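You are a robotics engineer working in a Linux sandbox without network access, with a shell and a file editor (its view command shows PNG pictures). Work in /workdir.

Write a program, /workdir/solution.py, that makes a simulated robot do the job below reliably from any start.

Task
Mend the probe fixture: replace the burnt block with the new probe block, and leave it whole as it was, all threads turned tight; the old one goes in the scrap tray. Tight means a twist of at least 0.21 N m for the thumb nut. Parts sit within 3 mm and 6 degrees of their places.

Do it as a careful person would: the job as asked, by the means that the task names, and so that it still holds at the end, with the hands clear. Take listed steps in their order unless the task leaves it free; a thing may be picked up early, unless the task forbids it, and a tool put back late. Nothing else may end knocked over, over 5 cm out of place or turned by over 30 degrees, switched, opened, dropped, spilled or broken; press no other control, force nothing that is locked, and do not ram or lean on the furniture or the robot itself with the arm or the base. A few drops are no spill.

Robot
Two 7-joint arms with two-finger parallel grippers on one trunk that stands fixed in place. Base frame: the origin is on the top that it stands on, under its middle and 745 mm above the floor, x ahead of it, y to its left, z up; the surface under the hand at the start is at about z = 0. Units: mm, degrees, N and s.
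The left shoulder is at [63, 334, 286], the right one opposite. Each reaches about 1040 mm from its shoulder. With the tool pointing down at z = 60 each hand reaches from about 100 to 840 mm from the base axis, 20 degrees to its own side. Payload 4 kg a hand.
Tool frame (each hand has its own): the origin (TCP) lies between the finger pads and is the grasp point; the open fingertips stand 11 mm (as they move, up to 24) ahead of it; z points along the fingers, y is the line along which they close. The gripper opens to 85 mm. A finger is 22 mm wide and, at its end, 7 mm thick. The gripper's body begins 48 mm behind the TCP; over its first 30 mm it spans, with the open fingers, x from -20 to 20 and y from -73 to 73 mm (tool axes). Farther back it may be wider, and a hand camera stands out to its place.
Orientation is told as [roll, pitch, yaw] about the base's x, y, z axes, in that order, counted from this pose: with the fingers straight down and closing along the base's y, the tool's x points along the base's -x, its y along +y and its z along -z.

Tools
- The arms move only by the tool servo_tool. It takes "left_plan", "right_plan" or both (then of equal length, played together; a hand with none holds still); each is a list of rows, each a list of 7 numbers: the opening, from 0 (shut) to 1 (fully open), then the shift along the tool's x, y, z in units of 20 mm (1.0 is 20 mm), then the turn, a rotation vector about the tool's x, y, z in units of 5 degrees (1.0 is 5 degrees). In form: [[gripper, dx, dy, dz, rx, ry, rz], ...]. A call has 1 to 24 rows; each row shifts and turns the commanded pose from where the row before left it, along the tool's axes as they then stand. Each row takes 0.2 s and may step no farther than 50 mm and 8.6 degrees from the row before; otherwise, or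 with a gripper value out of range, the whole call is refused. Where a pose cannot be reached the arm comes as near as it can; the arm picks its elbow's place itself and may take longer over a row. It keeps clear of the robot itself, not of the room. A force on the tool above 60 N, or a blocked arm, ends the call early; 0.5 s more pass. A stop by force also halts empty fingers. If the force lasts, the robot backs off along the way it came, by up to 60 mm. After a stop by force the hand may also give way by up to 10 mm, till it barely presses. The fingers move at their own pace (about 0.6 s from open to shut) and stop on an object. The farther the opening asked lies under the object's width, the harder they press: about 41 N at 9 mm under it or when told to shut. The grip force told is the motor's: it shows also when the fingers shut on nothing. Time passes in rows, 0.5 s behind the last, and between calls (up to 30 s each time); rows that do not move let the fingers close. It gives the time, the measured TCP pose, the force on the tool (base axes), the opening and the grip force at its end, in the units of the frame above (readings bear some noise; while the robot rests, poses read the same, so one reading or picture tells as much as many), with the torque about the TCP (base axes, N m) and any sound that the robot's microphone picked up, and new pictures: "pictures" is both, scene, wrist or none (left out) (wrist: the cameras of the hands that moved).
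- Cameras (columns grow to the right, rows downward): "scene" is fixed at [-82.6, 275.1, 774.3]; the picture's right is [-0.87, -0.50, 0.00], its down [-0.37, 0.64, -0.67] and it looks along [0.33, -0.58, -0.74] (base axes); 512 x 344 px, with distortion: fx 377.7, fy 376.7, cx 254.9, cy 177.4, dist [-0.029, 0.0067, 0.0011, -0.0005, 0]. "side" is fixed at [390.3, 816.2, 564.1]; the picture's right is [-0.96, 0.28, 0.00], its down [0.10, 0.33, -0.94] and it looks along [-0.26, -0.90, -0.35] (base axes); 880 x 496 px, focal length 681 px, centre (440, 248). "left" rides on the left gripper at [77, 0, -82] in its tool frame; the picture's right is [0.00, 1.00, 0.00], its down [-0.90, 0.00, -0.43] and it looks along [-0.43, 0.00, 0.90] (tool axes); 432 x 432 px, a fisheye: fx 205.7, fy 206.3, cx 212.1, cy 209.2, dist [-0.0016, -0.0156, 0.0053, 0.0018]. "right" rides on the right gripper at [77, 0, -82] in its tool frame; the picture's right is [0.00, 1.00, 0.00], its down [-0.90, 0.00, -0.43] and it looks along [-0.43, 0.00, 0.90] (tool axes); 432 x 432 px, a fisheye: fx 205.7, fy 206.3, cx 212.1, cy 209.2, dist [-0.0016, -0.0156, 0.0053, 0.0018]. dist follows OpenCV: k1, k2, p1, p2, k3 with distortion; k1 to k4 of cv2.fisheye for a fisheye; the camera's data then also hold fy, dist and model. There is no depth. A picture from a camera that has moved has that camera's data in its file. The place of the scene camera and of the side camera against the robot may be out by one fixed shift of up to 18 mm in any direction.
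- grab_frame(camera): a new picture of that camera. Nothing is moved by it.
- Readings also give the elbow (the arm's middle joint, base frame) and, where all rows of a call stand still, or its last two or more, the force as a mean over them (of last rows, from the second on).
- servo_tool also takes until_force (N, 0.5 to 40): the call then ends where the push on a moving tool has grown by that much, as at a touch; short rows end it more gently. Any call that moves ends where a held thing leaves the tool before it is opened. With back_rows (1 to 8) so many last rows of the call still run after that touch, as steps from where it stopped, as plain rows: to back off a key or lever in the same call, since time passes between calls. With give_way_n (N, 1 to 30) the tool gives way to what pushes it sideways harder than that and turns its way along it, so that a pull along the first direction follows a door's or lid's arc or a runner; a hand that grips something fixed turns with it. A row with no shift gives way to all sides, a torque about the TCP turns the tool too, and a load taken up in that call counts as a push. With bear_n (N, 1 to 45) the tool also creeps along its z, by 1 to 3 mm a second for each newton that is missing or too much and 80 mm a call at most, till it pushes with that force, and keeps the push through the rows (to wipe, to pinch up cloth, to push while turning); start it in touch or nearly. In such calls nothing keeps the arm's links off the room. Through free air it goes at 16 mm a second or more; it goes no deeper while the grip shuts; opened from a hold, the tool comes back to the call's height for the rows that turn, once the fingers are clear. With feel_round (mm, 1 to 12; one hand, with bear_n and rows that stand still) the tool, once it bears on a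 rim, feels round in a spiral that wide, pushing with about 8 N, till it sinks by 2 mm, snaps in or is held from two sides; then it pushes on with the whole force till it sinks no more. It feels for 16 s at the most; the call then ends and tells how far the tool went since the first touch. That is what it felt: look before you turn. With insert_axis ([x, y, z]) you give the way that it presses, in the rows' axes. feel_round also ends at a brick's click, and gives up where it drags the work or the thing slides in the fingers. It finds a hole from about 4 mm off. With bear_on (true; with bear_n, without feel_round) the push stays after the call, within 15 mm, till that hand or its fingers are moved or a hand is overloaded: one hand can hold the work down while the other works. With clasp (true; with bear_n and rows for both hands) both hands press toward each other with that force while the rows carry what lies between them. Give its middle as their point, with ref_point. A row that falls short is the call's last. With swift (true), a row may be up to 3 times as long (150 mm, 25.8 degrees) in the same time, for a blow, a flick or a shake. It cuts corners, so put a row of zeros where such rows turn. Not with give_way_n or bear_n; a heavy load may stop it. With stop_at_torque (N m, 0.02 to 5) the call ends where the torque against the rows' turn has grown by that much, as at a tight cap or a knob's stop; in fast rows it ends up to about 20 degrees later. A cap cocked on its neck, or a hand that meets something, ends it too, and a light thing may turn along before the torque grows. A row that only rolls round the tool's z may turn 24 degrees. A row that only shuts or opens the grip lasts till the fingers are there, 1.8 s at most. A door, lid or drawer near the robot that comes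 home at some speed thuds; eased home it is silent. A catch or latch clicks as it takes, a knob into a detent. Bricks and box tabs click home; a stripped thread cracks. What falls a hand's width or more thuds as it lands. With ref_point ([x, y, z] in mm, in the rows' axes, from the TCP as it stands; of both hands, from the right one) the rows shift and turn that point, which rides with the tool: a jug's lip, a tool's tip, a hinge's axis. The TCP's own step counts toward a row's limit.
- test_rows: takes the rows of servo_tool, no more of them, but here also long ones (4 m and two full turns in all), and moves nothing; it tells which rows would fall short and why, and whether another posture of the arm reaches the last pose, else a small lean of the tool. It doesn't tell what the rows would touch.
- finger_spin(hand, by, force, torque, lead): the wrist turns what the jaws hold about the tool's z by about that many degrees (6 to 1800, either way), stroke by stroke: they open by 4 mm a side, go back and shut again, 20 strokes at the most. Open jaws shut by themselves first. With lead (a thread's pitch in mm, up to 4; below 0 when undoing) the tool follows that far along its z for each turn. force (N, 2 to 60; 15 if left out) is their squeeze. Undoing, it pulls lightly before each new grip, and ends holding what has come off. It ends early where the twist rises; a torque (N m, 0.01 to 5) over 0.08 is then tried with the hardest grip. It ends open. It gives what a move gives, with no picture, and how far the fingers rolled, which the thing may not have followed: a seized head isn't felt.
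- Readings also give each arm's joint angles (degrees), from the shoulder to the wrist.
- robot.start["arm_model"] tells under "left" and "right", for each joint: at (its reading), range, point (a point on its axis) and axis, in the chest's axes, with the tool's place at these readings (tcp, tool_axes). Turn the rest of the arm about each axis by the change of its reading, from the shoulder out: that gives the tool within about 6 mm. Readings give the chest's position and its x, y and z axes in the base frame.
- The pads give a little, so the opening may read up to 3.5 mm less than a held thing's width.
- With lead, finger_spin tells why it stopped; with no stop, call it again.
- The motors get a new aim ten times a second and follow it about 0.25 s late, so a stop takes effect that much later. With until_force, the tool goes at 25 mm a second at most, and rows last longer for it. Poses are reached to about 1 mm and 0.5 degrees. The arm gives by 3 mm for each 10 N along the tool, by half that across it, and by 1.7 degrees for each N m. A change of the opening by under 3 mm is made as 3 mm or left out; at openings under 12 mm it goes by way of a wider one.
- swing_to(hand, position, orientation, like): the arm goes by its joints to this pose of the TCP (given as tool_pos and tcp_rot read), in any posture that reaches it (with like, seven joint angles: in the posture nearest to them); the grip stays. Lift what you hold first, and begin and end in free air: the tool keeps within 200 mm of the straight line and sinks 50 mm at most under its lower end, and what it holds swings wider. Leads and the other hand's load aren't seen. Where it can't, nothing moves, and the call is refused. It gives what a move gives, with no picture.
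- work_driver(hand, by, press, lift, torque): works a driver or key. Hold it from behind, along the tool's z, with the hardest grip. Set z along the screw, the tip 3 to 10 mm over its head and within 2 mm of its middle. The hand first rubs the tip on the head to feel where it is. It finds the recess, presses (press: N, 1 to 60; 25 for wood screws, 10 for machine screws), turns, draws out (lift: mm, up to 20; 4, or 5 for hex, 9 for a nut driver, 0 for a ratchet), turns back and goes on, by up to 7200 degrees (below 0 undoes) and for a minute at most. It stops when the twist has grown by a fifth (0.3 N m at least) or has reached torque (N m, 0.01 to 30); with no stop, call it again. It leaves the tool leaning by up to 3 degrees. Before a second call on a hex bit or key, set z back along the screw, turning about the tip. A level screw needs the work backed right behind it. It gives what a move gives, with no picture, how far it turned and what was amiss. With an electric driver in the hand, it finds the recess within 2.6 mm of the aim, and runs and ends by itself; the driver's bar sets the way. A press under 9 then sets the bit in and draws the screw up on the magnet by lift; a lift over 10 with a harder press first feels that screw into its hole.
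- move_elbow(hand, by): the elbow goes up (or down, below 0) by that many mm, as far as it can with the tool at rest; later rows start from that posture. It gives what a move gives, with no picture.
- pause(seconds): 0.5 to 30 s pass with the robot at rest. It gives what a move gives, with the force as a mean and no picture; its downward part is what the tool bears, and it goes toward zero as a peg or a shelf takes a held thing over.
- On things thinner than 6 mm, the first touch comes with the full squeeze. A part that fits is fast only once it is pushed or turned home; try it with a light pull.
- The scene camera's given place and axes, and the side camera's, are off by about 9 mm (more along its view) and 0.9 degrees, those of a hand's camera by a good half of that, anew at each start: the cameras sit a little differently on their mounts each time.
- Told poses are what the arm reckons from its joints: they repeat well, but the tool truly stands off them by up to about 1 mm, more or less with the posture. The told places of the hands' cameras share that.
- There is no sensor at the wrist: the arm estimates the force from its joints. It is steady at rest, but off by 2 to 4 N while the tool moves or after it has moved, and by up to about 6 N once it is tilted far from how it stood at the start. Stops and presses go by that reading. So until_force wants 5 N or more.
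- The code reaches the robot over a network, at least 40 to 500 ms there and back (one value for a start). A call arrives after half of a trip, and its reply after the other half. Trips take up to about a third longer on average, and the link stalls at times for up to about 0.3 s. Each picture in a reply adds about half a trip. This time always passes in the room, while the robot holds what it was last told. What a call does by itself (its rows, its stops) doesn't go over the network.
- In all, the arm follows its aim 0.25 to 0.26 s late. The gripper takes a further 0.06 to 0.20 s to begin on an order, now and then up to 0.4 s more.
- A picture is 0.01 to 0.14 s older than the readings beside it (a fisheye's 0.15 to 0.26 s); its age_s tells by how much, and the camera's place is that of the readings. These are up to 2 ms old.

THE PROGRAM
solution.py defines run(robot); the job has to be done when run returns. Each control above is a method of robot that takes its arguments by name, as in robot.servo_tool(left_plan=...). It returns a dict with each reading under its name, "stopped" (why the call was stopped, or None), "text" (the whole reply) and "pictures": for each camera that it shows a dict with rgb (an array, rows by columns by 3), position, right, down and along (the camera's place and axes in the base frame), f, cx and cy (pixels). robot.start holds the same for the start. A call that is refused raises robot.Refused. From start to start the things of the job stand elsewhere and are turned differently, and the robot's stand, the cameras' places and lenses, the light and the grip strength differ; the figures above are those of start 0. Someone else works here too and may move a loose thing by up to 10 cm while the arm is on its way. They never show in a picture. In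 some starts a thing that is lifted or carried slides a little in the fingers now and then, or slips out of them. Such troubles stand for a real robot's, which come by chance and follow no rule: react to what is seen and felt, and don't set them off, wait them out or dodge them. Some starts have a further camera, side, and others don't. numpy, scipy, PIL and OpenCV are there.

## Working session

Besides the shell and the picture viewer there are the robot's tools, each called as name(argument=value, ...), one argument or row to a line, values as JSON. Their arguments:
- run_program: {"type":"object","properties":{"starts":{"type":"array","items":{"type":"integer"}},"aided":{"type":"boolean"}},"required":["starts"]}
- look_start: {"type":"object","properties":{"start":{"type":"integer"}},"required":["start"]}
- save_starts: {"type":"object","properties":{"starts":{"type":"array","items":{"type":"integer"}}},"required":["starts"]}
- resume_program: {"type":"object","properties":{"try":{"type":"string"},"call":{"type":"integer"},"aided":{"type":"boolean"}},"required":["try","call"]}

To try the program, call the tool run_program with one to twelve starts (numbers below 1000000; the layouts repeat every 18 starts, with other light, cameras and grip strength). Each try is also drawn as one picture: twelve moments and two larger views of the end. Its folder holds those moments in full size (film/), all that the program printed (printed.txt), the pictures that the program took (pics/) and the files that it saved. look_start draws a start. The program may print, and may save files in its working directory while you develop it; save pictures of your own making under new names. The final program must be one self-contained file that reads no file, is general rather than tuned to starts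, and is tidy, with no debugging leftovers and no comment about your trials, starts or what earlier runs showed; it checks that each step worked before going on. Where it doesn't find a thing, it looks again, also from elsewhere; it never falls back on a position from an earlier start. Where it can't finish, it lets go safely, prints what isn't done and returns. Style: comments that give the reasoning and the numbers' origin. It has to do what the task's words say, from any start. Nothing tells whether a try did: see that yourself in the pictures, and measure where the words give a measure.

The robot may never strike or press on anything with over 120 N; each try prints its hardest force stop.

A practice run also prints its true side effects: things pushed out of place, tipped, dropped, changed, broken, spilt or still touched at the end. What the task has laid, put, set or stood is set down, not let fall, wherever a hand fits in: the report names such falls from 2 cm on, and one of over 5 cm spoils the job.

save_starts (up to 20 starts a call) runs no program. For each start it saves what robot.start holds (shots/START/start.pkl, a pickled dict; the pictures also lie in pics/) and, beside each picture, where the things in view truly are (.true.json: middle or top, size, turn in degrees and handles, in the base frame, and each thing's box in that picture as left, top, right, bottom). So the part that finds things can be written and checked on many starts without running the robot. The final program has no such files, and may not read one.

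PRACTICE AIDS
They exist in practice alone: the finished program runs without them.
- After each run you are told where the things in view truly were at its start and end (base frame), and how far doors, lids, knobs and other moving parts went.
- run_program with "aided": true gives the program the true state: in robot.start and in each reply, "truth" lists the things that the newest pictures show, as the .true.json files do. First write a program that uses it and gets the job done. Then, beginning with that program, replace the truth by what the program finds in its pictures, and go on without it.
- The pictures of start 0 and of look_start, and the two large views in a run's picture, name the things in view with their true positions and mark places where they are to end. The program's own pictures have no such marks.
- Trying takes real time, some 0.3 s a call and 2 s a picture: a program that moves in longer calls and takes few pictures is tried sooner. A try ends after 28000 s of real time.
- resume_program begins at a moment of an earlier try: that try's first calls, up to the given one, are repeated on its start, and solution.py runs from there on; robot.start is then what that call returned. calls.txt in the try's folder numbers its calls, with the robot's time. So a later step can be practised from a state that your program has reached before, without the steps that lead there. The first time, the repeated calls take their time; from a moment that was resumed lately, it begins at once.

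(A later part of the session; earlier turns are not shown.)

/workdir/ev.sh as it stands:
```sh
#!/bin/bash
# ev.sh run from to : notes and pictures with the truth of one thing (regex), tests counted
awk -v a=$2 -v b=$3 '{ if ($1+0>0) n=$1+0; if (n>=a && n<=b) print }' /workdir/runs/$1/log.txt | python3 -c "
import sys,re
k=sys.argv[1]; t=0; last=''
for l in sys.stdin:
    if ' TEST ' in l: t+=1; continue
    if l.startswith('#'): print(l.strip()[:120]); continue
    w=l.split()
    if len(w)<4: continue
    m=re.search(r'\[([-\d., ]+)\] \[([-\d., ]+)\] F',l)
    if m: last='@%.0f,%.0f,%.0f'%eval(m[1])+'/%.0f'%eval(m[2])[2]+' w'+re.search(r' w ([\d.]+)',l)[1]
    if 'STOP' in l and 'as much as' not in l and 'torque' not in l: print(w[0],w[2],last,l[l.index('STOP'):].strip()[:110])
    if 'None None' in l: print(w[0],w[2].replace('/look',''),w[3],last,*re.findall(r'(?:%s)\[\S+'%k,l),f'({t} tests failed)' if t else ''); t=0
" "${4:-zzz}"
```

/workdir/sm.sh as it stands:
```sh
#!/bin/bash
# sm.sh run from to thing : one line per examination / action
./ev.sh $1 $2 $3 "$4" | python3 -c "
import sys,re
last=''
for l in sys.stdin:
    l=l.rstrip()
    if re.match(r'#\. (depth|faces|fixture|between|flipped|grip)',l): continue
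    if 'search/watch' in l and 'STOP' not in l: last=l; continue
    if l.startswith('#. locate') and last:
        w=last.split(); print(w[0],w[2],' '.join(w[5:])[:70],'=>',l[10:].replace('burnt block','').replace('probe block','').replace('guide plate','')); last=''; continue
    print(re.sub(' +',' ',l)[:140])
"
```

```bash
cd /workdir && grep -n DROP runs/029_start5/log.txt | tail -1; ./sm.sh 029_start5 190 260 thumb | sed 's/thumb\[177,-203,58\]-90\/0//' | cut -c1-120| head -12; echo; grep -n DROP runs/029_start9/log.txt | tail -1; ./sm.sh 029_start9 200 470 burnt | cut -c1-120| head -24
```

```text
225:#. DROP 3 [ 177. -327.  135.]
195 l  thumb[177,-230,64]165/23 => [ 177.1 -229.    57.3] 24 0.68 0.95 0.0
#. fitted [(0.9, 54, 23), (0.9, 54, 23), (0.79, 55, 14), (0.75, 56, 15)]
199 pick l @176,-241,108/92 w52.4  thumb[177,-230,64]165/23
#. remeasure thumb nut 0.79 [2.5 0.3]
208 set_aside/measure_grip l @297,24,39/180 w29.2  thumb[304,24,23]-108/2
213 set_aside l @298,23,51/180 w52.0  thumb[304,23,8]-107/0
#. remeasure thumb nut 1.0 [1.5 0. ]
## The thumb nut is on the mat.
217 pick l @305,24,57/120 w52.0  thumb[304,23,8]-107/0
#. remeasure thumb nut 1.0 [0.7 0.6]
220 pick l @305,23,28/120 w52.0  thumb[304,23,8]-107/0
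#. DROP 3 [ 177. -327. 135.]

256:#. DROP 2 [153.  36.  98.]
200 pick r burnt[211,80,15]-93/0
#. DROP 1 [187. 100. 91.]
221 r burnt[199,30,21]-90/22 =>  [198.   29.    2.6] -90 7 0.9 0.94 0.0
#. fitted [193.4 30.7 6. ] -90 20.6 0.98
241 r burnt[203,94,15]-90/0 =>  [203.3  93.9   2. ] -90 2 1.01 0.98 0.0
#. fitted [203.7 94.7 -1.4] -90 1.1 1.0
## The burnt block is on the mat.
245 pick r @204,110,67/-90 w47.6 burnt[203,94,15]-90/0
#. remeasure burnt block 1.0 [0.1 0.1]
248 pick r @203,109,25/-90 w47.6 burnt[203,94,15]-90/0
#. DROP 2 [153. 36. 98.]
269 r burnt[200,-48,15]-102/135 =>  [196.4 -52.   21.4] 80 41 0.54 0.88 0.08
290 r burnt[200,-48,15]-102/135 =>  [199.1 -48.9  11.8] 78 40 0.85 0.99 0.0
309 r burnt[207,-26,15]-112/135 =>  [206.2 -27.3  11.7] 68 41 0.82 0.99 0.0
327 r burnt[245,12,15]-99/135 =>  [245.   13.6  11.7] 81 41 0.84 0.99 0.0
337 r burnt[245,12,15]-99/135 =>  [141.    8.1  71.9] -98 78 -0.05 0.26 0.02
352 r burnt[245,12,15]-99/135 =>  [-167.5  242.8   20.7] 61 52 1.07 1.0 0.98
374 r burnt[245,12,15]-99/135 =>  [245.1  15.3  12. ] 81 41 0.64 0.96 0.0
390 r burnt[245,12,15]-99/135 =>  [  99.9 -324.2   85.4] 19 78 0.21 0.86 0.17
#. fitted [ 90.8 -337. 89.8] 27 74.5 0.02
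404 r burnt[245,12,15]-99/135 =>  [ 101.7 -342.    79.5] 47 93 0.3 0.89 0.02
## Trouble with the burnt block: no hand can get at the burnt block.
#. review scrap tray [ 215. -309. 0.] [ 213. -314. 0.]
418 r burnt[245,12,15]-99/135 =>  [ 193.5 -313.6   94.9] 93 60 -0.14 0.01 0.01
```

```bash
cd /workdir; ls; wc -l src/*.py sol.py; cat build.sh; cat dev_solution.py
```

```text
__pycache__
build.sh
cl.sh
crop.py
data.py
dev_solution.py
devlib.py
drawmap.py
e1.py
e2.py
e3.py
e4.py
ed.py
elb.py
ev.sh
exp1.py
exp2.py
exp3.py
exp4.py
falls.py
gstat.py
kin.py
lg.sh
mock.py
mont.py
nutdata.py
pics
replay.py
runs
shots
show.py
sm.sh
sol.py
solution.py
spy.py
src
src_bak_025
start0
swiv.py
t1.py
t10.py
t11.py
t2.py
t3.py
t4.py
t5.py
t6.py
t7.py
t8.py
t9.py
tabl.py
tbox.py
tf.sh
tfit.py
tmount.py
tn.py
tnut.py
tv.py
   135 src/p1_geom.py
   158 src/p2_shapes.py
   266 src/p3_vision.py
    98 src/p4_room.py
   304 src/p5_arm.py
   364 src/p6_bench.py
   623 src/p7_job.py
  1948 sol.py
  3896 total
#!/bin/bash
cd /workdir; cat src/p*.py > sol.py
import sys; sys.path.insert(0,'/workdir')
import spy
def run(robot): spy.dev(robot)
```

```bash
cd /workdir; cat src/p1_geom.py src/p2_shapes.py
```

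```text
"""Mends the probe fixture.

Both thumb nuts and the guide plate are taken off and laid on the mat, the burnt block goes into
the scrap tray, and the new block, the plate and the nuts go on in that order, the nuts turned
tight. One arm works at a time. Every part is measured from close by before it is gripped and again
in the fingers before it is put down; one that has been moved or has slipped out is looked for.
"""

import collections
import contextlib
import functools
import itertools
import operator
import re

import cv2
import numpy as np
from scipy import ndimage
from scipy.sparse import csgraph
from scipy.spatial.transform import Rotation

# ---------------------------------------------------------------------------------------------
# Geometry. Millimetres and degrees, in the robot's base frame unless said otherwise.

DOWN = np.diag([-1.0, 1.0, -1.0])  # the tool's axes at roll = pitch = yaw = 0
UP = np.array([0.0, 0.0, 1.0])
first = operator.itemgetter(0)
debug = lambda *a: None


def turn(vector):
    """Rotation matrix of a rotation vector."""
    return Rotation.from_rotvec(vector, degrees=True).as_matrix()


def turn_of(matrix):
    return Rotation.from_matrix(matrix).as_rotvec(degrees=True)


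def wrap(angle, period=360.0):
    return (angle + period / 2) % period - period / 2


def bearing(vector):
    return np.degrees(np.arctan2(vector[..., 1], vector[..., 0]))


def norm(vectors):
    return np.linalg.norm(vectors, axis=-1)


class Pose:
    """A frame: p is its origin and the columns of R are its axes. Both may be stacks of many."""

    def __init__(self, p=(0, 0, 0), R=np.eye(3)):
        self.p, self.R = np.array(p, float), np.array(R, float)

    def __matmul__(self, other):
        return Pose(self.p + self.R @ other.p, self.R @ other.R)

    def __call__(self, points):
        return np.asarray(points, float) @ self.R.swapaxes(-1, -2) + (self.p if self.p.ndim == 1 else self.p[:, None])

    @staticmethod
    def stack(poses):
        return Pose([pose.p for pose in poses], [pose.R for pose in poses])

    def inverse(self):
        return Pose(-self.R.T @ self.p, self.R.T)

    def moved(self, shift):
        return Pose(self.p + shift, self.R)

    def at_height(self, z):
        return Pose([self.p[0], self.p[1], z], self.R)

    def spun(self, angle):
        """Turned about the vertical through its origin."""
        return Pose(self.p, turn([0, 0, angle]) @ self.R)

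    def nudged(self, six):
        """Shifted along and turned about its own axes."""
        return self @ Pose(six[:3], turn(six[3:]))

    def toward(self, other, share):
        shift, rotation = (np.multiply.outer(share, way) for way in (other.p - self.p, turn_of(self.R.T @ other.R)))
        return Pose(self.p + shift, self.R @ turn(rotation))

    def gap(self, other):
        """Distance and angle to another pose."""
        return float(norm(other.p - self.p)), float(norm(turn_of(self.R.T @ other.R)))

    @property
    def yaw(self):
        """Heading of the x axis. A tool points down; there it is read off the y axis, so that it holds in a lean too."""
        return np.where(self.R[..., 2, 2] < -0.3, wrap(bearing(self.R[..., 1]) + 90), bearing(self.R[..., 0]))[()]

    @property
    def tilt(self):
        return float(np.degrees(np.arccos(np.clip(self.R[2, 2], -1, 1))))


def flat(x, y, z, yaw):
    return Pose([x, y, z], turn([0, 0, yaw]))


def hand_down(x, y, z, yaw, lean=0.0):
    """Tool pose with the fingers down and the camera standing out toward yaw.

    A positive lean tips the wrist toward the camera's side; the fingers still close level.
    """
    return Pose([x, y, z], turn([0, 0, yaw]) @ turn([0, lean, 0]) @ np.diag([1.0, -1.0, -1.0]))


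def box_points(low, high, step):
    """Points on the faces of a box, at most a step apart."""
    axes = [np.linspace(a, b, int(np.ceil(abs(b - a) / step)) + 1) for a, b in zip(low, high)]
    grid = np.stack(np.meshgrid(*axes, indexing="ij"), -1).reshape(-1, 3)
    return grid[((grid == low) | (grid == high)).any(1)]


def robust_fit(residuals, spread, scale, start=0.0):
    """Parameters that make the residuals small; each is held to zero by its prior spread.

    Residuals well over scale count little (Cauchy weights), so a few false edges do no harm.
    """
    spread = np.asarray(spread, float)
    x, free = np.zeros(len(spread)) + start, np.flatnonzero(spread)
    for _ in range(6):
        r = residuals(x)
        J = np.column_stack([(residuals(x + 0.01 * np.eye(len(x))[i]) - r) / 0.01 for i in free])
        w = 1 / (scale ** 2 + r ** 2)
        prior = spread[free] ** -2.0
        x[free] -= np.linalg.solve(J.T @ (w[:, None] * J) + np.diag(prior), J.T @ (w * r) + prior * x[free])
    return x


# ---------------------------------------------------------------------------------------------
# The parts and the hand. Sizes and heights are those of the fixture's parts as measured.

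STUD_X = 62.0      # the two studs stand this far from the fixture's middle
STUD_TOP = 63.0    # their tips, which are narrower than the thread below
NUT_PITCH = 1.25
NUT_TRAVEL = 2200  # degrees from tight to free
TRAY_FLOOR = 4.0
TRAY_WALL = 6.0


class Shape:
    """An upright box or disc with its origin in the middle of its underside.

    colour names its pixel class. Each of its contrasts weighs red, green and blue so that the shape is
    brighter than something it may be seen against. reach is its height with what sticks out of its top.
    """

    def __init__(self, size, colour=None, contrasts=(), reach=None, disc=False, holes=()):
        self.size, self.colour, self.contrasts, self.disc = np.array(size, float), colour, contrasts, disc
        self.height, self.reach = size[2], reach or size[2]
        self.half = self.size[:2] / 2
        self.hull = box_points([*-self.half, 0], [*self.half, self.reach], 12)
        self.symmetry = range(0, 360, 30 if disc else 180)  # turns that leave it as it was
        self.halo = 1.0 if disc else 0.1  # pixels by which its edges may be off; a nut's chamfer is bright or dark
        # Points on the edges of the top, and the normals that point off it. The sides are too
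        # dark to be told from the mat.
        rim = self.circle(0, self.half[0], 28) if disc else self.rectangle(*self.half)
        edges = rim + [(point, -out) for x in holes for point, out in self.circle(x, 4.3, 14)]
        self.points = np.array([point for point, _ in edges]) + self.height * UP
        self.points[len(rim):, 2] = self.reach if disc else self.height
        self.normals = np.array([out for _, out in edges])
        # A box's long sides fit also when it is shifted along them, and a nut's rim also when it
        # is upside down. So the ends and the hole are judged apart.
        self.telling = np.arange(len(edges)) >= len(rim) if disc else np.abs(self.normals[:, 0]) > 0.5
        self.inner = (self.points - 2.5 * self.normals)[:len(rim):2]  # just inside the rim
        self.skin, self.facing = self.faces(self.size)

    @staticmethod
    def faces(size):
        """Points all over a box, and their normals, as long as the share of its top that each stands for."""
        counts, points, normals = np.ceil(size / [15, 5, 4]).astype(int), [], []
        for axis, way in itertools.product(range(3), (-1, 1)):
            spans = [[way / 2] if i == axis else (np.arange(count) + 0.5) / count - 0.5 for i, count in enumerate(counts)]
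            face = np.array(list(itertools.product(*spans)))
            points += list((face + UP / 2) * size)
            normals += [np.eye(3)[axis] * way * size[2] / size[axis] / len(face)] * len(face)
        return np.array(points), np.array(normals)

    @staticmethod
    def circle(x, radius, count):
        outs = [np.array([np.cos(a), np.sin(a), 0]) for a in np.arange(count) * 2 * np.pi / count]
        return [(radius * out + [x, 0, 0], out) for out in outs]

    @staticmethod
    def rectangle(a, b):
        along = [np.linspace(3 - h, h - 3, int(h / 2.5)) for h in (a, b)]
        return ([(np.array([x, s * b, 0]), np.array([0.0, s, 0])) for s in (-1, 1) for x in along[0]]
                + [(np.array([s * a, y, 0]), np.array([s, 0.0, 0])) for s in (-1, 1) for y in along[1]])

    def outside(self, points):
        """How far points of its own frame lie outside its footprint; below zero they are inside."""
        if self.disc:
            return norm(points[..., :2]) - self.half[0]
        d = np.abs(points[..., :2]) - self.half
        return norm(np.maximum(d, 0)) + np.minimum(d.max(-1), 0)


BASE = Shape((200, 100, 12), "blue", [(-0.4, -0.4, 1.2)])
BLOCK = Shape((150, 40, 16), "cream", [(1, -0.2, -0.2)], reach=30, holes=(-STUD_X, STUD_X))
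PLATE = Shape((150, 48, 10), "white", [(1, -0.2, -0.2)], holes=(-STUD_X, STUD_X))
BLOCK_SIDE = Shape((150, 16, 40), BLOCK.colour)  # lying on its side, with the pins toward y
BLOCK_OVER = Shape((150, 40, 30), BLOCK.colour)  # standing on its pins
PLATE_SIDE = Shape((150, 10, 48), PLATE.colour)
NUT = Shape((30, 30, 16), "yellow", [(1, 0, -1.05), (1.2, -0.5, -0.3)], disc=True, holes=(0,))  # dull, or in glare
# A nut has a collar under its head. Upside down the head lies lower, and the collar lifts the hole.
NUT_OVER = Shape((30, 30, 10.5), NUT.colour, NUT.contrasts, reach=16, disc=True, holes=(0,))
NUT_RIM = Shape((10.5, 29, 29), NUT.colour)  # its head as it stands on a flat, with the collar toward x
# Its skin has a point for each 30 mm2, or 1/23 of its top: the sides of head and collar, and their faces.
NUT_OVER.skin, NUT_OVER.facing = np.swapaxes([(point + z * UP, (up * UP if up else out) / 23) for radius, z, count, up in (
    (15, 2.6, 16, 0), (15, 7.9, 16, 0), (8, 13.2, 8, 0), (12.5, 0, 14, -1), (7, 0, 8, -1), (12, 10.5, 16, 1), (6.3, 16, 6, 1))
    for point, out in Shape.circle(0, radius, count)], 0, 1)
TRAY = Shape((200, 120, 40), "yellow", [(1.2, -0.5, -0.5)])
PEDESTAL = Shape((144, 27, 24))  # it stands on the base and bears the block
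STUD = Shape((9, 9, STUD_TOP), disc=True)
NUTS = (NUT, NUT_OVER, NUT_RIM)
ON_SIDE = {BLOCK: BLOCK_SIDE, PLATE: PLATE_SIDE}
ON_EDGE = (BLOCK_SIDE, BLOCK_OVER, PLATE_SIDE, NUT_RIM)
SEAT = {BLOCK: 24.0, PLATE: 40.0, **dict.fromkeys(NUTS, 50.0)}  # the height of each part's underside on the fixture


def headroom(points, bodies, margin=1.5):
    """How high the points are over those (shape, pose) bodies that they are above or next to."""
    least = np.inf
    for shape, pose in bodies:
        local = pose.inverse()(points)
        d = shape.outside(local)
        over = (d < margin) & (d > (-TRAY_WALL - margin if shape is TRAY else -np.inf))
        least = min(least, local[over, 2].min(initial=np.inf) - shape.reach)
    return least


def fingertip(width):
    """How far the fingertips stand ahead of the TCP: they swing on 57 mm links as they close."""
    return 24.3 - 57 + np.sqrt(57 ** 2 - ((width - 13) / 2) ** 2)


def hand_boxes(width):
    """The hand in tool axes as boxes (low corner, high corner), with the fingers this far apart."""
    y, tip = width / 2, fingertip(width)
    boxes = [([-20, -25, -78], [20, 25, -54]),       # palm
             ([-42, -55, -160], [42, 55, -72]),      # gripper body
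             ([-75, -20, -115], [-42, 20, -70]),     # box on the far side
             ([42, -22, -140], [95, 22, -66]),       # hand camera
             ([42, -48, -185], [88, 48, -135]),      # the arm's own camera
             ([-50, -50, -260], [50, 50, -160]),     # wrist tube
             ([-70, -70, -370], [70, 70, -260])]     # wrist joint
    for low, high in (([-11, y, tip - 38], [11, y + 8, tip]),               # pad
                      ([-9, y + 8, tip - 38], [9, y + 14, tip - 4]),        # its holder
                      ([-16, y, -48], [16, y + 26, tip - 38]),              # links
                      ([-20, 25, -78], [20, 62 + y / 4, -48])):             # knuckle
        boxes += [(low, high), ([low[0], -high[1], low[2]], [high[0], -low[1], high[2]])]
    return boxes


@functools.cache
def hand_points(width):
    """Points on the hand; on the fingers they are so close that no stud passes between them."""
    return np.vstack([box_points(low, high, 8 if high[2] > 0 else 12 if high[2] > -100 else 30)
                      for low, high in hand_boxes(width)])


def load_of(shape, grip):
    """Points on the hand and on what it holds, in tool axes."""
    return [hand_points(shape.size[1]), grip.inverse()(shape.hull)]


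class Thing:
    """A part or the tray, with its pose and its place.

    The place is "fixture", "tray" or "mat" for a thing that lies there as it should, "stud" for a
    nut that is on its thread but not tight, "astray" for a part that has fallen onto something or
    stands on edge, "hand" while it is held and None while it is lost.
    """

    def __init__(self, name, shape, home=None):
        self.name, self.home = name, home
        self.shape = self.upright = shape  # after a fall it may lie as another shape
        self.pose = self.place = None
        self.stud = 0.0       # a nut's place along the fixture
        self.grip = None      # while it is held: the tool's pose in the thing's frame
        self.direct = False   # whether that grip serves to take it home
        self.stops = []       # where it was picked up without getting home from there
        self.tried = []       # the tool's poses in the tries to grip it since it was last lifted
        self.decoys = []      # where it seemed to be, but no hand could get at it
        self.unfit = set()    # arms that turned out to have no room to work on it
```

```bash
cd /workdir; cat src/p3_vision.py src/p4_room.py
```

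```text
# ---------------------------------------------------------------------------------------------
# Seeing. Only the hand cameras are used: they come close, and their errors can be measured.

MAT = np.array([0.58, 1.0, 0.67])  # the mat's red, green and blue; pictures are balanced to it
MOUNT_SPREAD = [4, 4, 4, 0.5, 0.5, 0.5]  # the task gives 5 mm and half a degree for a hand camera
Edges = collections.namedtuple("Edges", "shape pixels normals found visible")


class View:
    """A fisheye picture from an arm's camera, balanced and sorted into colour classes."""

    def __init__(self, picture, arm):
        self.arm, self.lens, self.tool, self.width = arm, picture, arm.pose, arm.width
        axes = np.column_stack([picture[key] for key in ("right", "down", "along")])
        self.told = Pose(picture["position"], Rotation.from_matrix(axes).as_matrix())
        rgb = picture["rgb"].astype(np.float32) + 2
        smooth = cv2.GaussianBlur(rgb, (0, 0), 0.8)
        greenish = (smooth[..., 1] > 1.2 * smooth[..., ::2].max(-1)) & (smooth[..., 1] > 30)
        mat = np.median(smooth[greenish], 0) if greenish.sum() > 500 else 100 * MAT
        arm.casts.append(mat / mat[1])  # glare pales the mat in one picture, but the camera's cast stays
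        gain = MAT / (mat[1] * np.median(arm.casts, 0))
        self.rgb = (rgb * gain).astype(np.float32)
        r, g, b = np.moveaxis(np.log(smooth * gain), -1, 0)
        red, blue = r - g, b - g
        # Log ratios to green: mat -0.54 and -0.40, base -0.18 and 0.11, block 0.07 and -0.30,
        # plate 0.01 and -0.07, tray and nuts 0.21 and -1.2. The limits lie between them. Brass
        # that mirrors the mat is no longer red, but still lacks blue.
        self.classes = {"green": (red < -0.2) & (blue < -0.13) & (g > -1.3),
                        "blue": (red < -0.03) & (blue > -0.03) & (g > -0.7),
                        "cream": (red > -0.15) & (red - blue > 0.22) & (blue > -0.65) & (g > -1),
                        "white": (np.abs(red) < 0.12) & (blue > -0.2) & (g > 0.25),
                        "yellow": (red > -0.03) & (blue < -0.5) & (g > -0.8) | (blue < -0.7),
                        "pale": (np.abs(red) < 0.18) & (np.abs(blue + 0.1) < 0.18) & (g > -0.2)}
        self.bleached = (np.abs(red) < 0.15) & (blue > -0.65) & (g > 0.1)  # as glare leaves any part's top
        rows, columns = np.indices(g.shape)
        self.clear = np.hypot(rows - g.shape[0] / 2, columns - g.shape[1] / 2) < 0.485 * g.shape[0]
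        boxes = hand_boxes(self.width)
        for low, high in boxes[:2] + boxes[-8:]:
            self.clear &= ~self.cover(self.tool(box_points(low, high, 20)), 2)

    @property
    def camera(self):
        return self.told.nudged(self.arm.mount)

    def project(self, points, camera=None):
        x, y, z = np.moveaxis((camera or self.camera).inverse()(points), -1, 0)
        radius = np.hypot(x, y) + 1e-9
        angle = np.arctan2(radius, z)
        bent = angle * np.polyval([*self.lens["dist"][::-1], 1], np.minimum(angle, 1.3) ** 2) / radius
        return np.stack([self.lens["cx"] + self.lens["f"] * x * bent, self.lens["cy"] + self.lens["fy"] * y * bent], -1)

    def ground(self):
        """For each pixel, where its ray meets the bench."""
        rows, columns = np.indices(self.clear.shape)
        x, y = (columns - self.lens["cx"]) / self.lens["f"], (rows - self.lens["cy"]) / self.lens["fy"]
        angle = np.hypot(x, y) + 1e-9  # the lens bends that by under 1 %
        rays = np.dstack([x, y, angle / np.tan(angle)]) @ self.camera.R.T
        return self.camera.p + rays * (self.camera.p[2] / np.maximum(-rays[..., 2:], 0.01))

    def cover(self, points, grow):
        """The pixels that a convex body hides, and so many more around them."""
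        mask = np.zeros(self.rgb.shape[:2], np.uint8)
        cv2.fillConvexPoly(mask, cv2.convexHull(np.round(self.project(points)).astype(np.int32)), 1)
        return cv2.dilate(mask, cv2.getStructuringElement(cv2.MORPH_ELLIPSE, (2 * grow + 1,) * 2)) > 0

    @staticmethod
    def sample(image, pixels):
        columns, rows = np.moveaxis(pixels, -1, 0)
        return ndimage.map_coordinates(image.astype(np.float32), [rows, columns], order=1)

    def covers(self, bodies, grow=2):
        """The pixels that these (shape, pose) bodies take up."""
        return functools.reduce(np.logical_or, [self.cover(pose(shape.hull), grow) for shape, pose in bodies], ~self.clear)


def find_edges(view, shape, pose, search, contrast):
    """The shape's edges in a picture, within so many pixels of where the pose puts them.

    Gives for each of the shape's edge points the pixel found, the edge's normal there, whether it
    was found and whether it is in view.
    """
    points = shape.points
    pixels = view.project(pose(points))
    tangent = view.project(pose(points + 0.5 * np.cross(UP, shape.normals))) - pixels
    normal = tangent[:, ::-1] * [1, -1] / norm(tangent)[:, None]
    normal *= np.sign((normal * (view.project(pose(points + 0.5 * shape.normals)) - pixels)).sum(1))[:, None]
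    steps = np.arange(-search - 1.5, search + 1.6, 0.5)
    line = pixels[:, None] + steps[:, None] * normal[:, None]
    profile = view.sample(view.rgb @ np.float32(contrast), line)
    drop = profile[:, :-4] - profile[:, 4:]  # over 2 pixels, about the blur of an edge
    steps = steps[2:-2]
    best = np.argmax((drop * np.exp(-(steps / search) ** 2))[:, 1:-1], 1) + 1
    before, peak, after = (drop[np.arange(len(best)), best + i] for i in (-1, 0, 1))
    offset = steps[best] + 0.25 * np.clip((after - before) / np.maximum(2 * peak - before - after, 1e-6), -2, 2)
    visible = view.sample(view.clear, pixels) > 0.9
    found = visible & (peak > 0.1) & (np.abs(offset) < search)  # the mat's grain makes drops under 0.05
    return Edges(shape, pixels + offset[:, None] * normal, normal, found, visible)


def edge_errors(view, edges, pose, camera):
    """How many pixels the pose puts each edge that was found outside of where it was found."""
    return ((view.project(pose(edges.shape.points), camera) - edges.pixels) * edges.normals).sum(1)[edges.found]


def agreement(edges, errors):
    """The share of the edges in view that a fit explains: of the telling ones or the others, whichever is less."""
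    telling = edges[0].shape.telling
    visible, good = np.array([e.visible for e in edges]), np.array([e.found for e in edges])
    good[good] = np.abs(errors) < 1.2
    return float(min(good[:, group].sum() / max(visible[:, group].sum(), 12) for group in (telling, ~telling)))


def fit_pose(views, shape, pose, spread, searches=(6, 3, 2)):
    """Lays the shape's edges on those in the pictures.

    spread says how free each of the pose's six ways is. Gives the pose, and the share of the
    edges in view that it explains.
    """
    fits = [fit_edges(views, shape, pose, spread, searches, contrast) for contrast in shape.contrasts]
    return max(fits, key=lambda fit: fit[1], default=(pose, 0.0))


def fit_edges(views, shape, pose, spread, searches, contrast):
    cameras = [view.camera for view in views]
    # From close by a millimetre is more than a pixel, and the first search reaches as many of those.
    zoom = max(1, *(view.lens["f"] / norm(camera.p - pose.p) for view, camera in zip(views, cameras)))
    for search in (zoom * searches[0], *searches) if zoom > 1.2 else searches:
        edges = [find_edges(view, shape, pose, search, contrast) for view in views]

        def errors(x):  # the last parameter is the halo, which widens or narrows the whole outline
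            placed = pose.nudged(x[:6])
            return np.concatenate([edge_errors(v, e, placed, c) + x[6] for v, e, c in zip(views, edges, cameras)])

        if sum(e.found.sum() for e in edges) < 12:
            return pose, 0.0
        x = robust_fit(errors, [*spread, shape.halo], max(0.5, search / 5))
        agree = agreement(edges, errors(x))
        pose = pose.nudged(x[:6])
    return pose, agree


def match(view, shape, z, centre, radius, ignore=None, count=1):
    """Likely level poses, best first, of a shape whose underside is at z and that lies on the mat.

    The picture is projected onto the plane of the shape's top. A place scores for the shape's
    colour inside its outline and for bare mat around it, which sets the real parts apart from
    their pictures on the white leaflet. The score is 1 at best.
    """
    cell = 1.5 if shape.disc else 3.0
    gap = 10 if shape is TRAY else 2  # the tray's tall side may show beyond its rim
    extent = int((radius + norm(shape.half) + gap + 10) / cell)
    span = np.arange(-extent, extent + 1) * cell
    plane = np.stack([*np.meshgrid(span + centre[0], span + centre[1], indexing="ij"),
                      np.full((len(span),) * 2, z + shape.height)], -1)
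    pixels = view.project(plane)
    seen = view.sample(view.clear if ignore is None else view.clear & ~ignore, pixels)
    own, green = view.classes[shape.colour], view.classes["green"]
    if shape is not BASE and shape is not TRAY:
        own = np.maximum(own, 0.6 * view.bleached)
    own, green = view.sample(own, pixels), view.sample(green, pixels)
    inside, around = np.float32(seen * (own - green - 0.5 * np.clip(1 - own - green, 0, 1))), np.float32(seen * (2 * green - 1 - own))
    size = int((norm(shape.half) + gap + 10) / cell)
    local = np.stack([*np.meshgrid(*[np.arange(-size, size + 1) * cell] * 2, indexing="ij"), np.zeros((2 * size + 1,) * 2)], -1)
    yaws = [0] if shape.disc else np.arange(0, 180, 5)
    scores = []
    for yaw in yaws:
        d = shape.outside(local @ turn([0, 0, yaw]))
        # Only a band along the rim counts: the middle holds pins, a window or another part.
        body, ring = np.float32((d < -1) & (d > (-16 if shape is BASE else -10))), np.float32((d > gap) & (d < gap + 10))
        scores.append(cv2.matchTemplate(inside, body / body.sum(), cv2.TM_CCORR) * 0.6
                      + cv2.matchTemplate(around, ring / ring.sum(), cv2.TM_CCORR) * 0.4)
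    scores, middles = np.array(scores), plane[size:-size, size:-size]
    best, found = scores.max(0), []
    for _ in range(count):
        at = np.unravel_index(np.argmax(best), best.shape)
        found.append((float(best[at]), flat(*middles[at][:2], z, yaws[np.argmax(scores[:, at[0], at[1]])])))
        best[norm(middles - middles[at]) < shape.size[1]] = -9
    return found


def filling(view, image, shape, poses):
    """The sum of an image over a shape's outline in each of these poses; 1 for its top seen square on."""
    sight = np.einsum("nij,ni->nj", poses.R, view.camera.p - poses.p)
    shown = np.maximum(sight / norm(sight)[:, None] @ shape.facing.T, 0)
    return (shown * view.sample(image, view.project(poses(shape.skin)))).sum(1)


def locate(views, evidence, shape, centre):
    """The pose, at any height and lean, in which a shape best fills its colour in pictures from several sides.

    evidence holds an image for each: 1 for the colour, -1 for any other and 0 where that tells
    nothing. Random poses near the centre are scored, and the best are varied less and less. Also
    gives the share of that outline which has the colour, and the same for a ring around it.
    """
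    random, angles = np.random.default_rng(0), [180, 180, 90] if shape.disc else [90, 30, 90]
    tries = [*centre[:2], 38, 0, 0, 0] + random.uniform(-1, 1, (6000, 6)) * [45, 45, 34, *angles]
    for jitter in (8, 8, 6, 5, 4, 3, 2, 1.5, 1, 0.7, 0.5):
        R = Rotation.from_euler("xyz", tries[:, 3:], degrees=True).as_matrix()
        poses = Pose(tries[:, :3] - R[..., 2] * shape.height / 2, R)
        score = np.mean([filling(view, cv2.GaussianBlur(image, (0, 0), 1 + jitter / 2), shape, poses)
                         for view, image in zip(views, evidence)], 0)
        sunk = np.maximum(-poses(shape.skin)[..., 2].min(1), 0)
        order = np.argsort(sunk / 30 - score)[:40]
        steps = jitter * np.array([0.5, 0.5, 0.5, 6, 6, 6] if shape.disc else [0.7, 0.7, 0.7, 4, 0.8, 0.8])
        tries = np.vstack([tries[order], np.repeat(tries[order], 25, 0) + steps * random.normal(size=(1000, 6))])
    pose = Pose(poses.p[order[0]], R[order[0]])
    covers = [[view.cover(pose(shape.skin), grow) for grow in (0, 4, 8)] for view in views]
    shares = [[(image[part] > 0.8).sum() / max((image[part] != 0).sum(), 50) for part in (body, far & ~near)]
              for image, (body, near, far) in zip(evidence, covers)]
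    return pose, float(score[order[0]]), *np.mean(shares, 0)


def roughness(views, pose):
    """How much blue changes from place to place over the middle of a block's top.

    That is under 0.02 on its plain underside and over 0.05 among its pins. A face that is hardly
    seen counts as between the two.
    """
    grid = np.array([[[x, y, BLOCK.height + 3] for x in range(-39, 40, 3)] for y in range(-9, 10, 3)])
    weights, values = [0.3], [0.035]
    for view in views:
        sight, pixels = pose.inverse()(view.camera.p) - BLOCK.height * UP, view.project(pose(grid))
        blue = np.log(view.sample(cv2.GaussianBlur(view.rgb[..., 2], (0, 0), 0.7), pixels) + 0.05)
        weights.append(max(sight[2] / norm(sight), 0) ** 2 * view.sample(view.clear, pixels).min())
        values.append(np.mean([np.abs(np.diff(blue, axis=axis)).mean() for axis in (0, 1)]))
    return np.average(values, weights=weights)


def measure(view, shape, pose, searches=(6, 3, 2)):
    """The pose of a level shape whose height is known, and the share of its edges that agree.

    Its size in the picture is left free, so that an error in the camera's place doesn't pull at its
    ends. From close by that size tells the error along the view, and the arm's camera is corrected.
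    """
    fitted, agree = fit_pose([view], shape, pose, [8, 8, 3, 0, 0, 8], searches)
    ray = fitted(shape.height * UP) - view.camera.p
    slide = ray * (pose.p[2] - fitted.p[2]) / ray[2]
    if agree > 0.7 and shape in (BASE, BLOCK, PLATE) and norm(ray) < 190 and norm(slide) < 8:
        view.arm.mount[:3] += 0.6 * slide @ view.camera.R
        debug("depth", np.round(slide[2], 1))
    return fitted.moved(slide), agree


def calibrate(views, fixture, doubt):
    """The fixture's pose, from the outline of its base in one camera's pictures from several sides.

    The camera's mounting error turns with the hand while the base stays, so the same fit finds that
    error too; it is kept in the arm. doubt is how far the pose given may be out. Also gives the share
    of the edges that agree.
    """
    poses = [fit_pose([view], BASE, match(view, BASE, 0, fixture.p, 25)[0][1], [8, 8, 8, 1, 1, 3])[0] for view in views]
    poses = [pose.spun(180) if abs(wrap(pose.yaw - fixture.yaw)) > 90 else pose for pose in poses]
    x = 0.0
    for scale in (3.0, 1.0, 0.5, 0.4):
        edges = [find_edges(view, BASE, pose, 2.5, BASE.contrasts[0]) for view, pose in zip(views, poses)]

        def errors(x):
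            return np.concatenate([edge_errors(view, e, fixture.nudged(x[:6]), view.told.nudged(x[7:])) + x[6]
                                   for view, e in zip(views, edges)])

        x = robust_fit(errors, [doubt, doubt, 0, 0, 0, doubt / 4, 0.3, *MOUNT_SPREAD], scale, x)
        poses = [fixture.nudged(x[:6])] * len(views)
        views[0].arm.mount = x[7:]
    return poses[0], agreement(edges, errors(x))


# ---------------------------------------------------------------------------------------------
# The room: where the mat is bare, and how high things stand.

class Room:
    """A height map of the bench, made from where pictures show the mat and where they never do."""

    CELL = 4.0
    TALLEST = 280.0  # the leaflet is 265 high
    SLOPE = 2.9      # it is a tent that leans away from the robot, up 265 in 96

    def __init__(self, shoulders):
        self.cells = np.stack(np.meshgrid(np.arange(-160, 760, self.CELL), np.arange(-1000, 1000, self.CELL), 0,
                                          indexing="ij"), -1)[:, :, 0]
        x, y = self.cells[..., 0], self.cells[..., 1]
        self.seen, self.pale = np.zeros(x.shape, bool), np.zeros(x.shape, bool)
        # The robot's mast with foot and bracket, and its arms' bases, each with 5 mm to spare.
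        self.robot = np.where((x < 72) & (np.abs(y) < 40), 126.0, np.where(np.hypot(x, y) < 57, 95.0, 0.0))
        self.robot[(x < 15) & (np.abs(y) < 28)] = 700
        for shoulder in shoulders:
            self.robot[norm(self.cells[..., :2] - shoulder[:2]) < 55] = 220
        self.snug = self.fixed = self.bench = self.bare = self.openness = self.walls = None

    def distance(self, shape, pose):
        """How far each cell is from the footprint of a thing, which may lean."""
        levels = np.linspace(0, shape.height, 1 + int(pose.tilt / 15))
        return np.min([shape.outside(flat(*pose(z * UP), pose.yaw).inverse()(self.cells)) for z in levels], 0)

    def take_in(self, view, bodies):
        """Adds a picture. bodies are the (shape, pose) of known things, which hide only mat."""
        labels, _ = ndimage.label(view.classes["green"])
        mat = (labels > 0) & (np.bincount(labels.ravel())[labels] > 300)  # green specks may be print
        for shape, pose in bodies:
            mat |= view.cover(pose(shape.hull), 4) & ~view.classes["pale"]
            self.seen |= self.distance(shape, pose) < 6
        pixels = view.project(self.cells)
        self.seen |= view.sample(mat & view.clear, pixels) > 0.9
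        self.pale |= view.sample(view.classes["pale"] & view.clear, pixels) > 0.9

        x, y = self.cells[..., 0], self.cells[..., 1]
        xs, ys = x[self.seen.sum(1) > 20, 0], y[0, self.seen.sum(0) > 20]
        if len(xs) == 0 or len(ys) == 0:
            return
        self.walls = (ys.min(), ys.max())  # walls stand right behind the mat's far edge and ends
        inside = (x <= xs.max()) & (y >= ys.min()) & (y <= ys.max())
        hidden = ndimage.binary_opening(~self.seen, np.ones((3, 3))) & (x > xs.min())
        # Mat shows under the tent's ends, so all that lies behind a large hidden patch counts as
        # covered, widening by a cell in three for a leaflet that stands askew. Nearer than 160
        # the mat is hidden by the robot itself, or by something low.
        large = ndimage.binary_opening(hidden & inside & (x > 160), np.ones((8, 8)))
        large = ndimage.binary_dilation(large, iterations=4, mask=hidden)
        depth = np.zeros(x.shape)
        for row in range(1, len(depth)):
            before = ndimage.maximum_filter1d(depth[row - 1], 3 if row % 3 == 0 else 1)
            depth[row] = np.where((before > 0) | large[row], before + self.CELL, 0)
        top = np.maximum(np.minimum(self.SLOPE * depth, self.TALLEST), 45.0 * hidden)
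        carton = large & ~ndimage.binary_dilation(self.pale, iterations=4)  # 100 high, with upright sides
        self.snug = np.where(inside, np.maximum(top, 105.0 * carton), 2000.0)
        self.fixed = ndimage.maximum_filter(self.snug, 5)  # the same with a margin of 8
        self.bench = inside & (x > xs.min())
        self.bare = (self.fixed == 0) & (self.robot == 0) & (x > xs.min() + 25)  # well off the bench's edge
        self.openness = ndimage.distance_transform_edt((self.fixed < 60) & (self.robot == 0) & (x > xs.min())) * self.CELL

    def heights(self, bodies):
        """Height maps for a hand and for what it holds, with these things, each 4 mm larger than it is.

        The robot keeps its hands off its own body, but doesn't see what they hold.
        """
        heights = self.fixed.copy()
        for shape, pose in bodies:
            d = self.distance(shape, pose)
            solid = (d < 4) & (d > -TRAY_WALL - 4) if shape is TRAY else d < 4
            heights[solid] = np.maximum(heights[solid], pose(shape.hull)[:, 2].max() + 4)
        return heights, np.maximum(heights, self.robot)

    def leeway(self, bodies):
        """For each cell, how far the bare mat reaches around it."""
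        bare = self.bare.copy()
        for shape, pose in bodies:
            bare &= self.distance(shape, pose) > 0
        return ndimage.distance_transform_edt(bare) * self.CELL

    def read(self, grid, points):
        index = np.round((points[..., :2] - self.cells[0, 0, :2]) / self.CELL).astype(int)
        return grid[np.clip(index[..., 0], 0, grid.shape[0] - 1), np.clip(index[..., 1], 0, grid.shape[1] - 1)]

    def in_sight(self, camera):
        """The cells of the bench where nothing tall hides a part from this place, seen at most 60 degrees aslant."""
        tall, sight = np.maximum(self.snug, self.robot), self.bench & (norm(camera - self.cells) < 2 * camera[2])
        for z in range(50, int(min(camera[2], self.TALLEST)), 20):
            sight &= self.read(tall, self.cells + (camera - self.cells) * (z - 15) / (camera[2] - 15)) < z
        return sight

    def clearance(self, heights, load, pose):
        """How far a load is above the height maps. It is the hand's points and those of what it holds."""
        placed = [pose(points) for points in load]
        return np.min([(points[..., 2] - self.read(grid, points)).min(-1) for grid, points in zip(heights, placed)], 0)
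```

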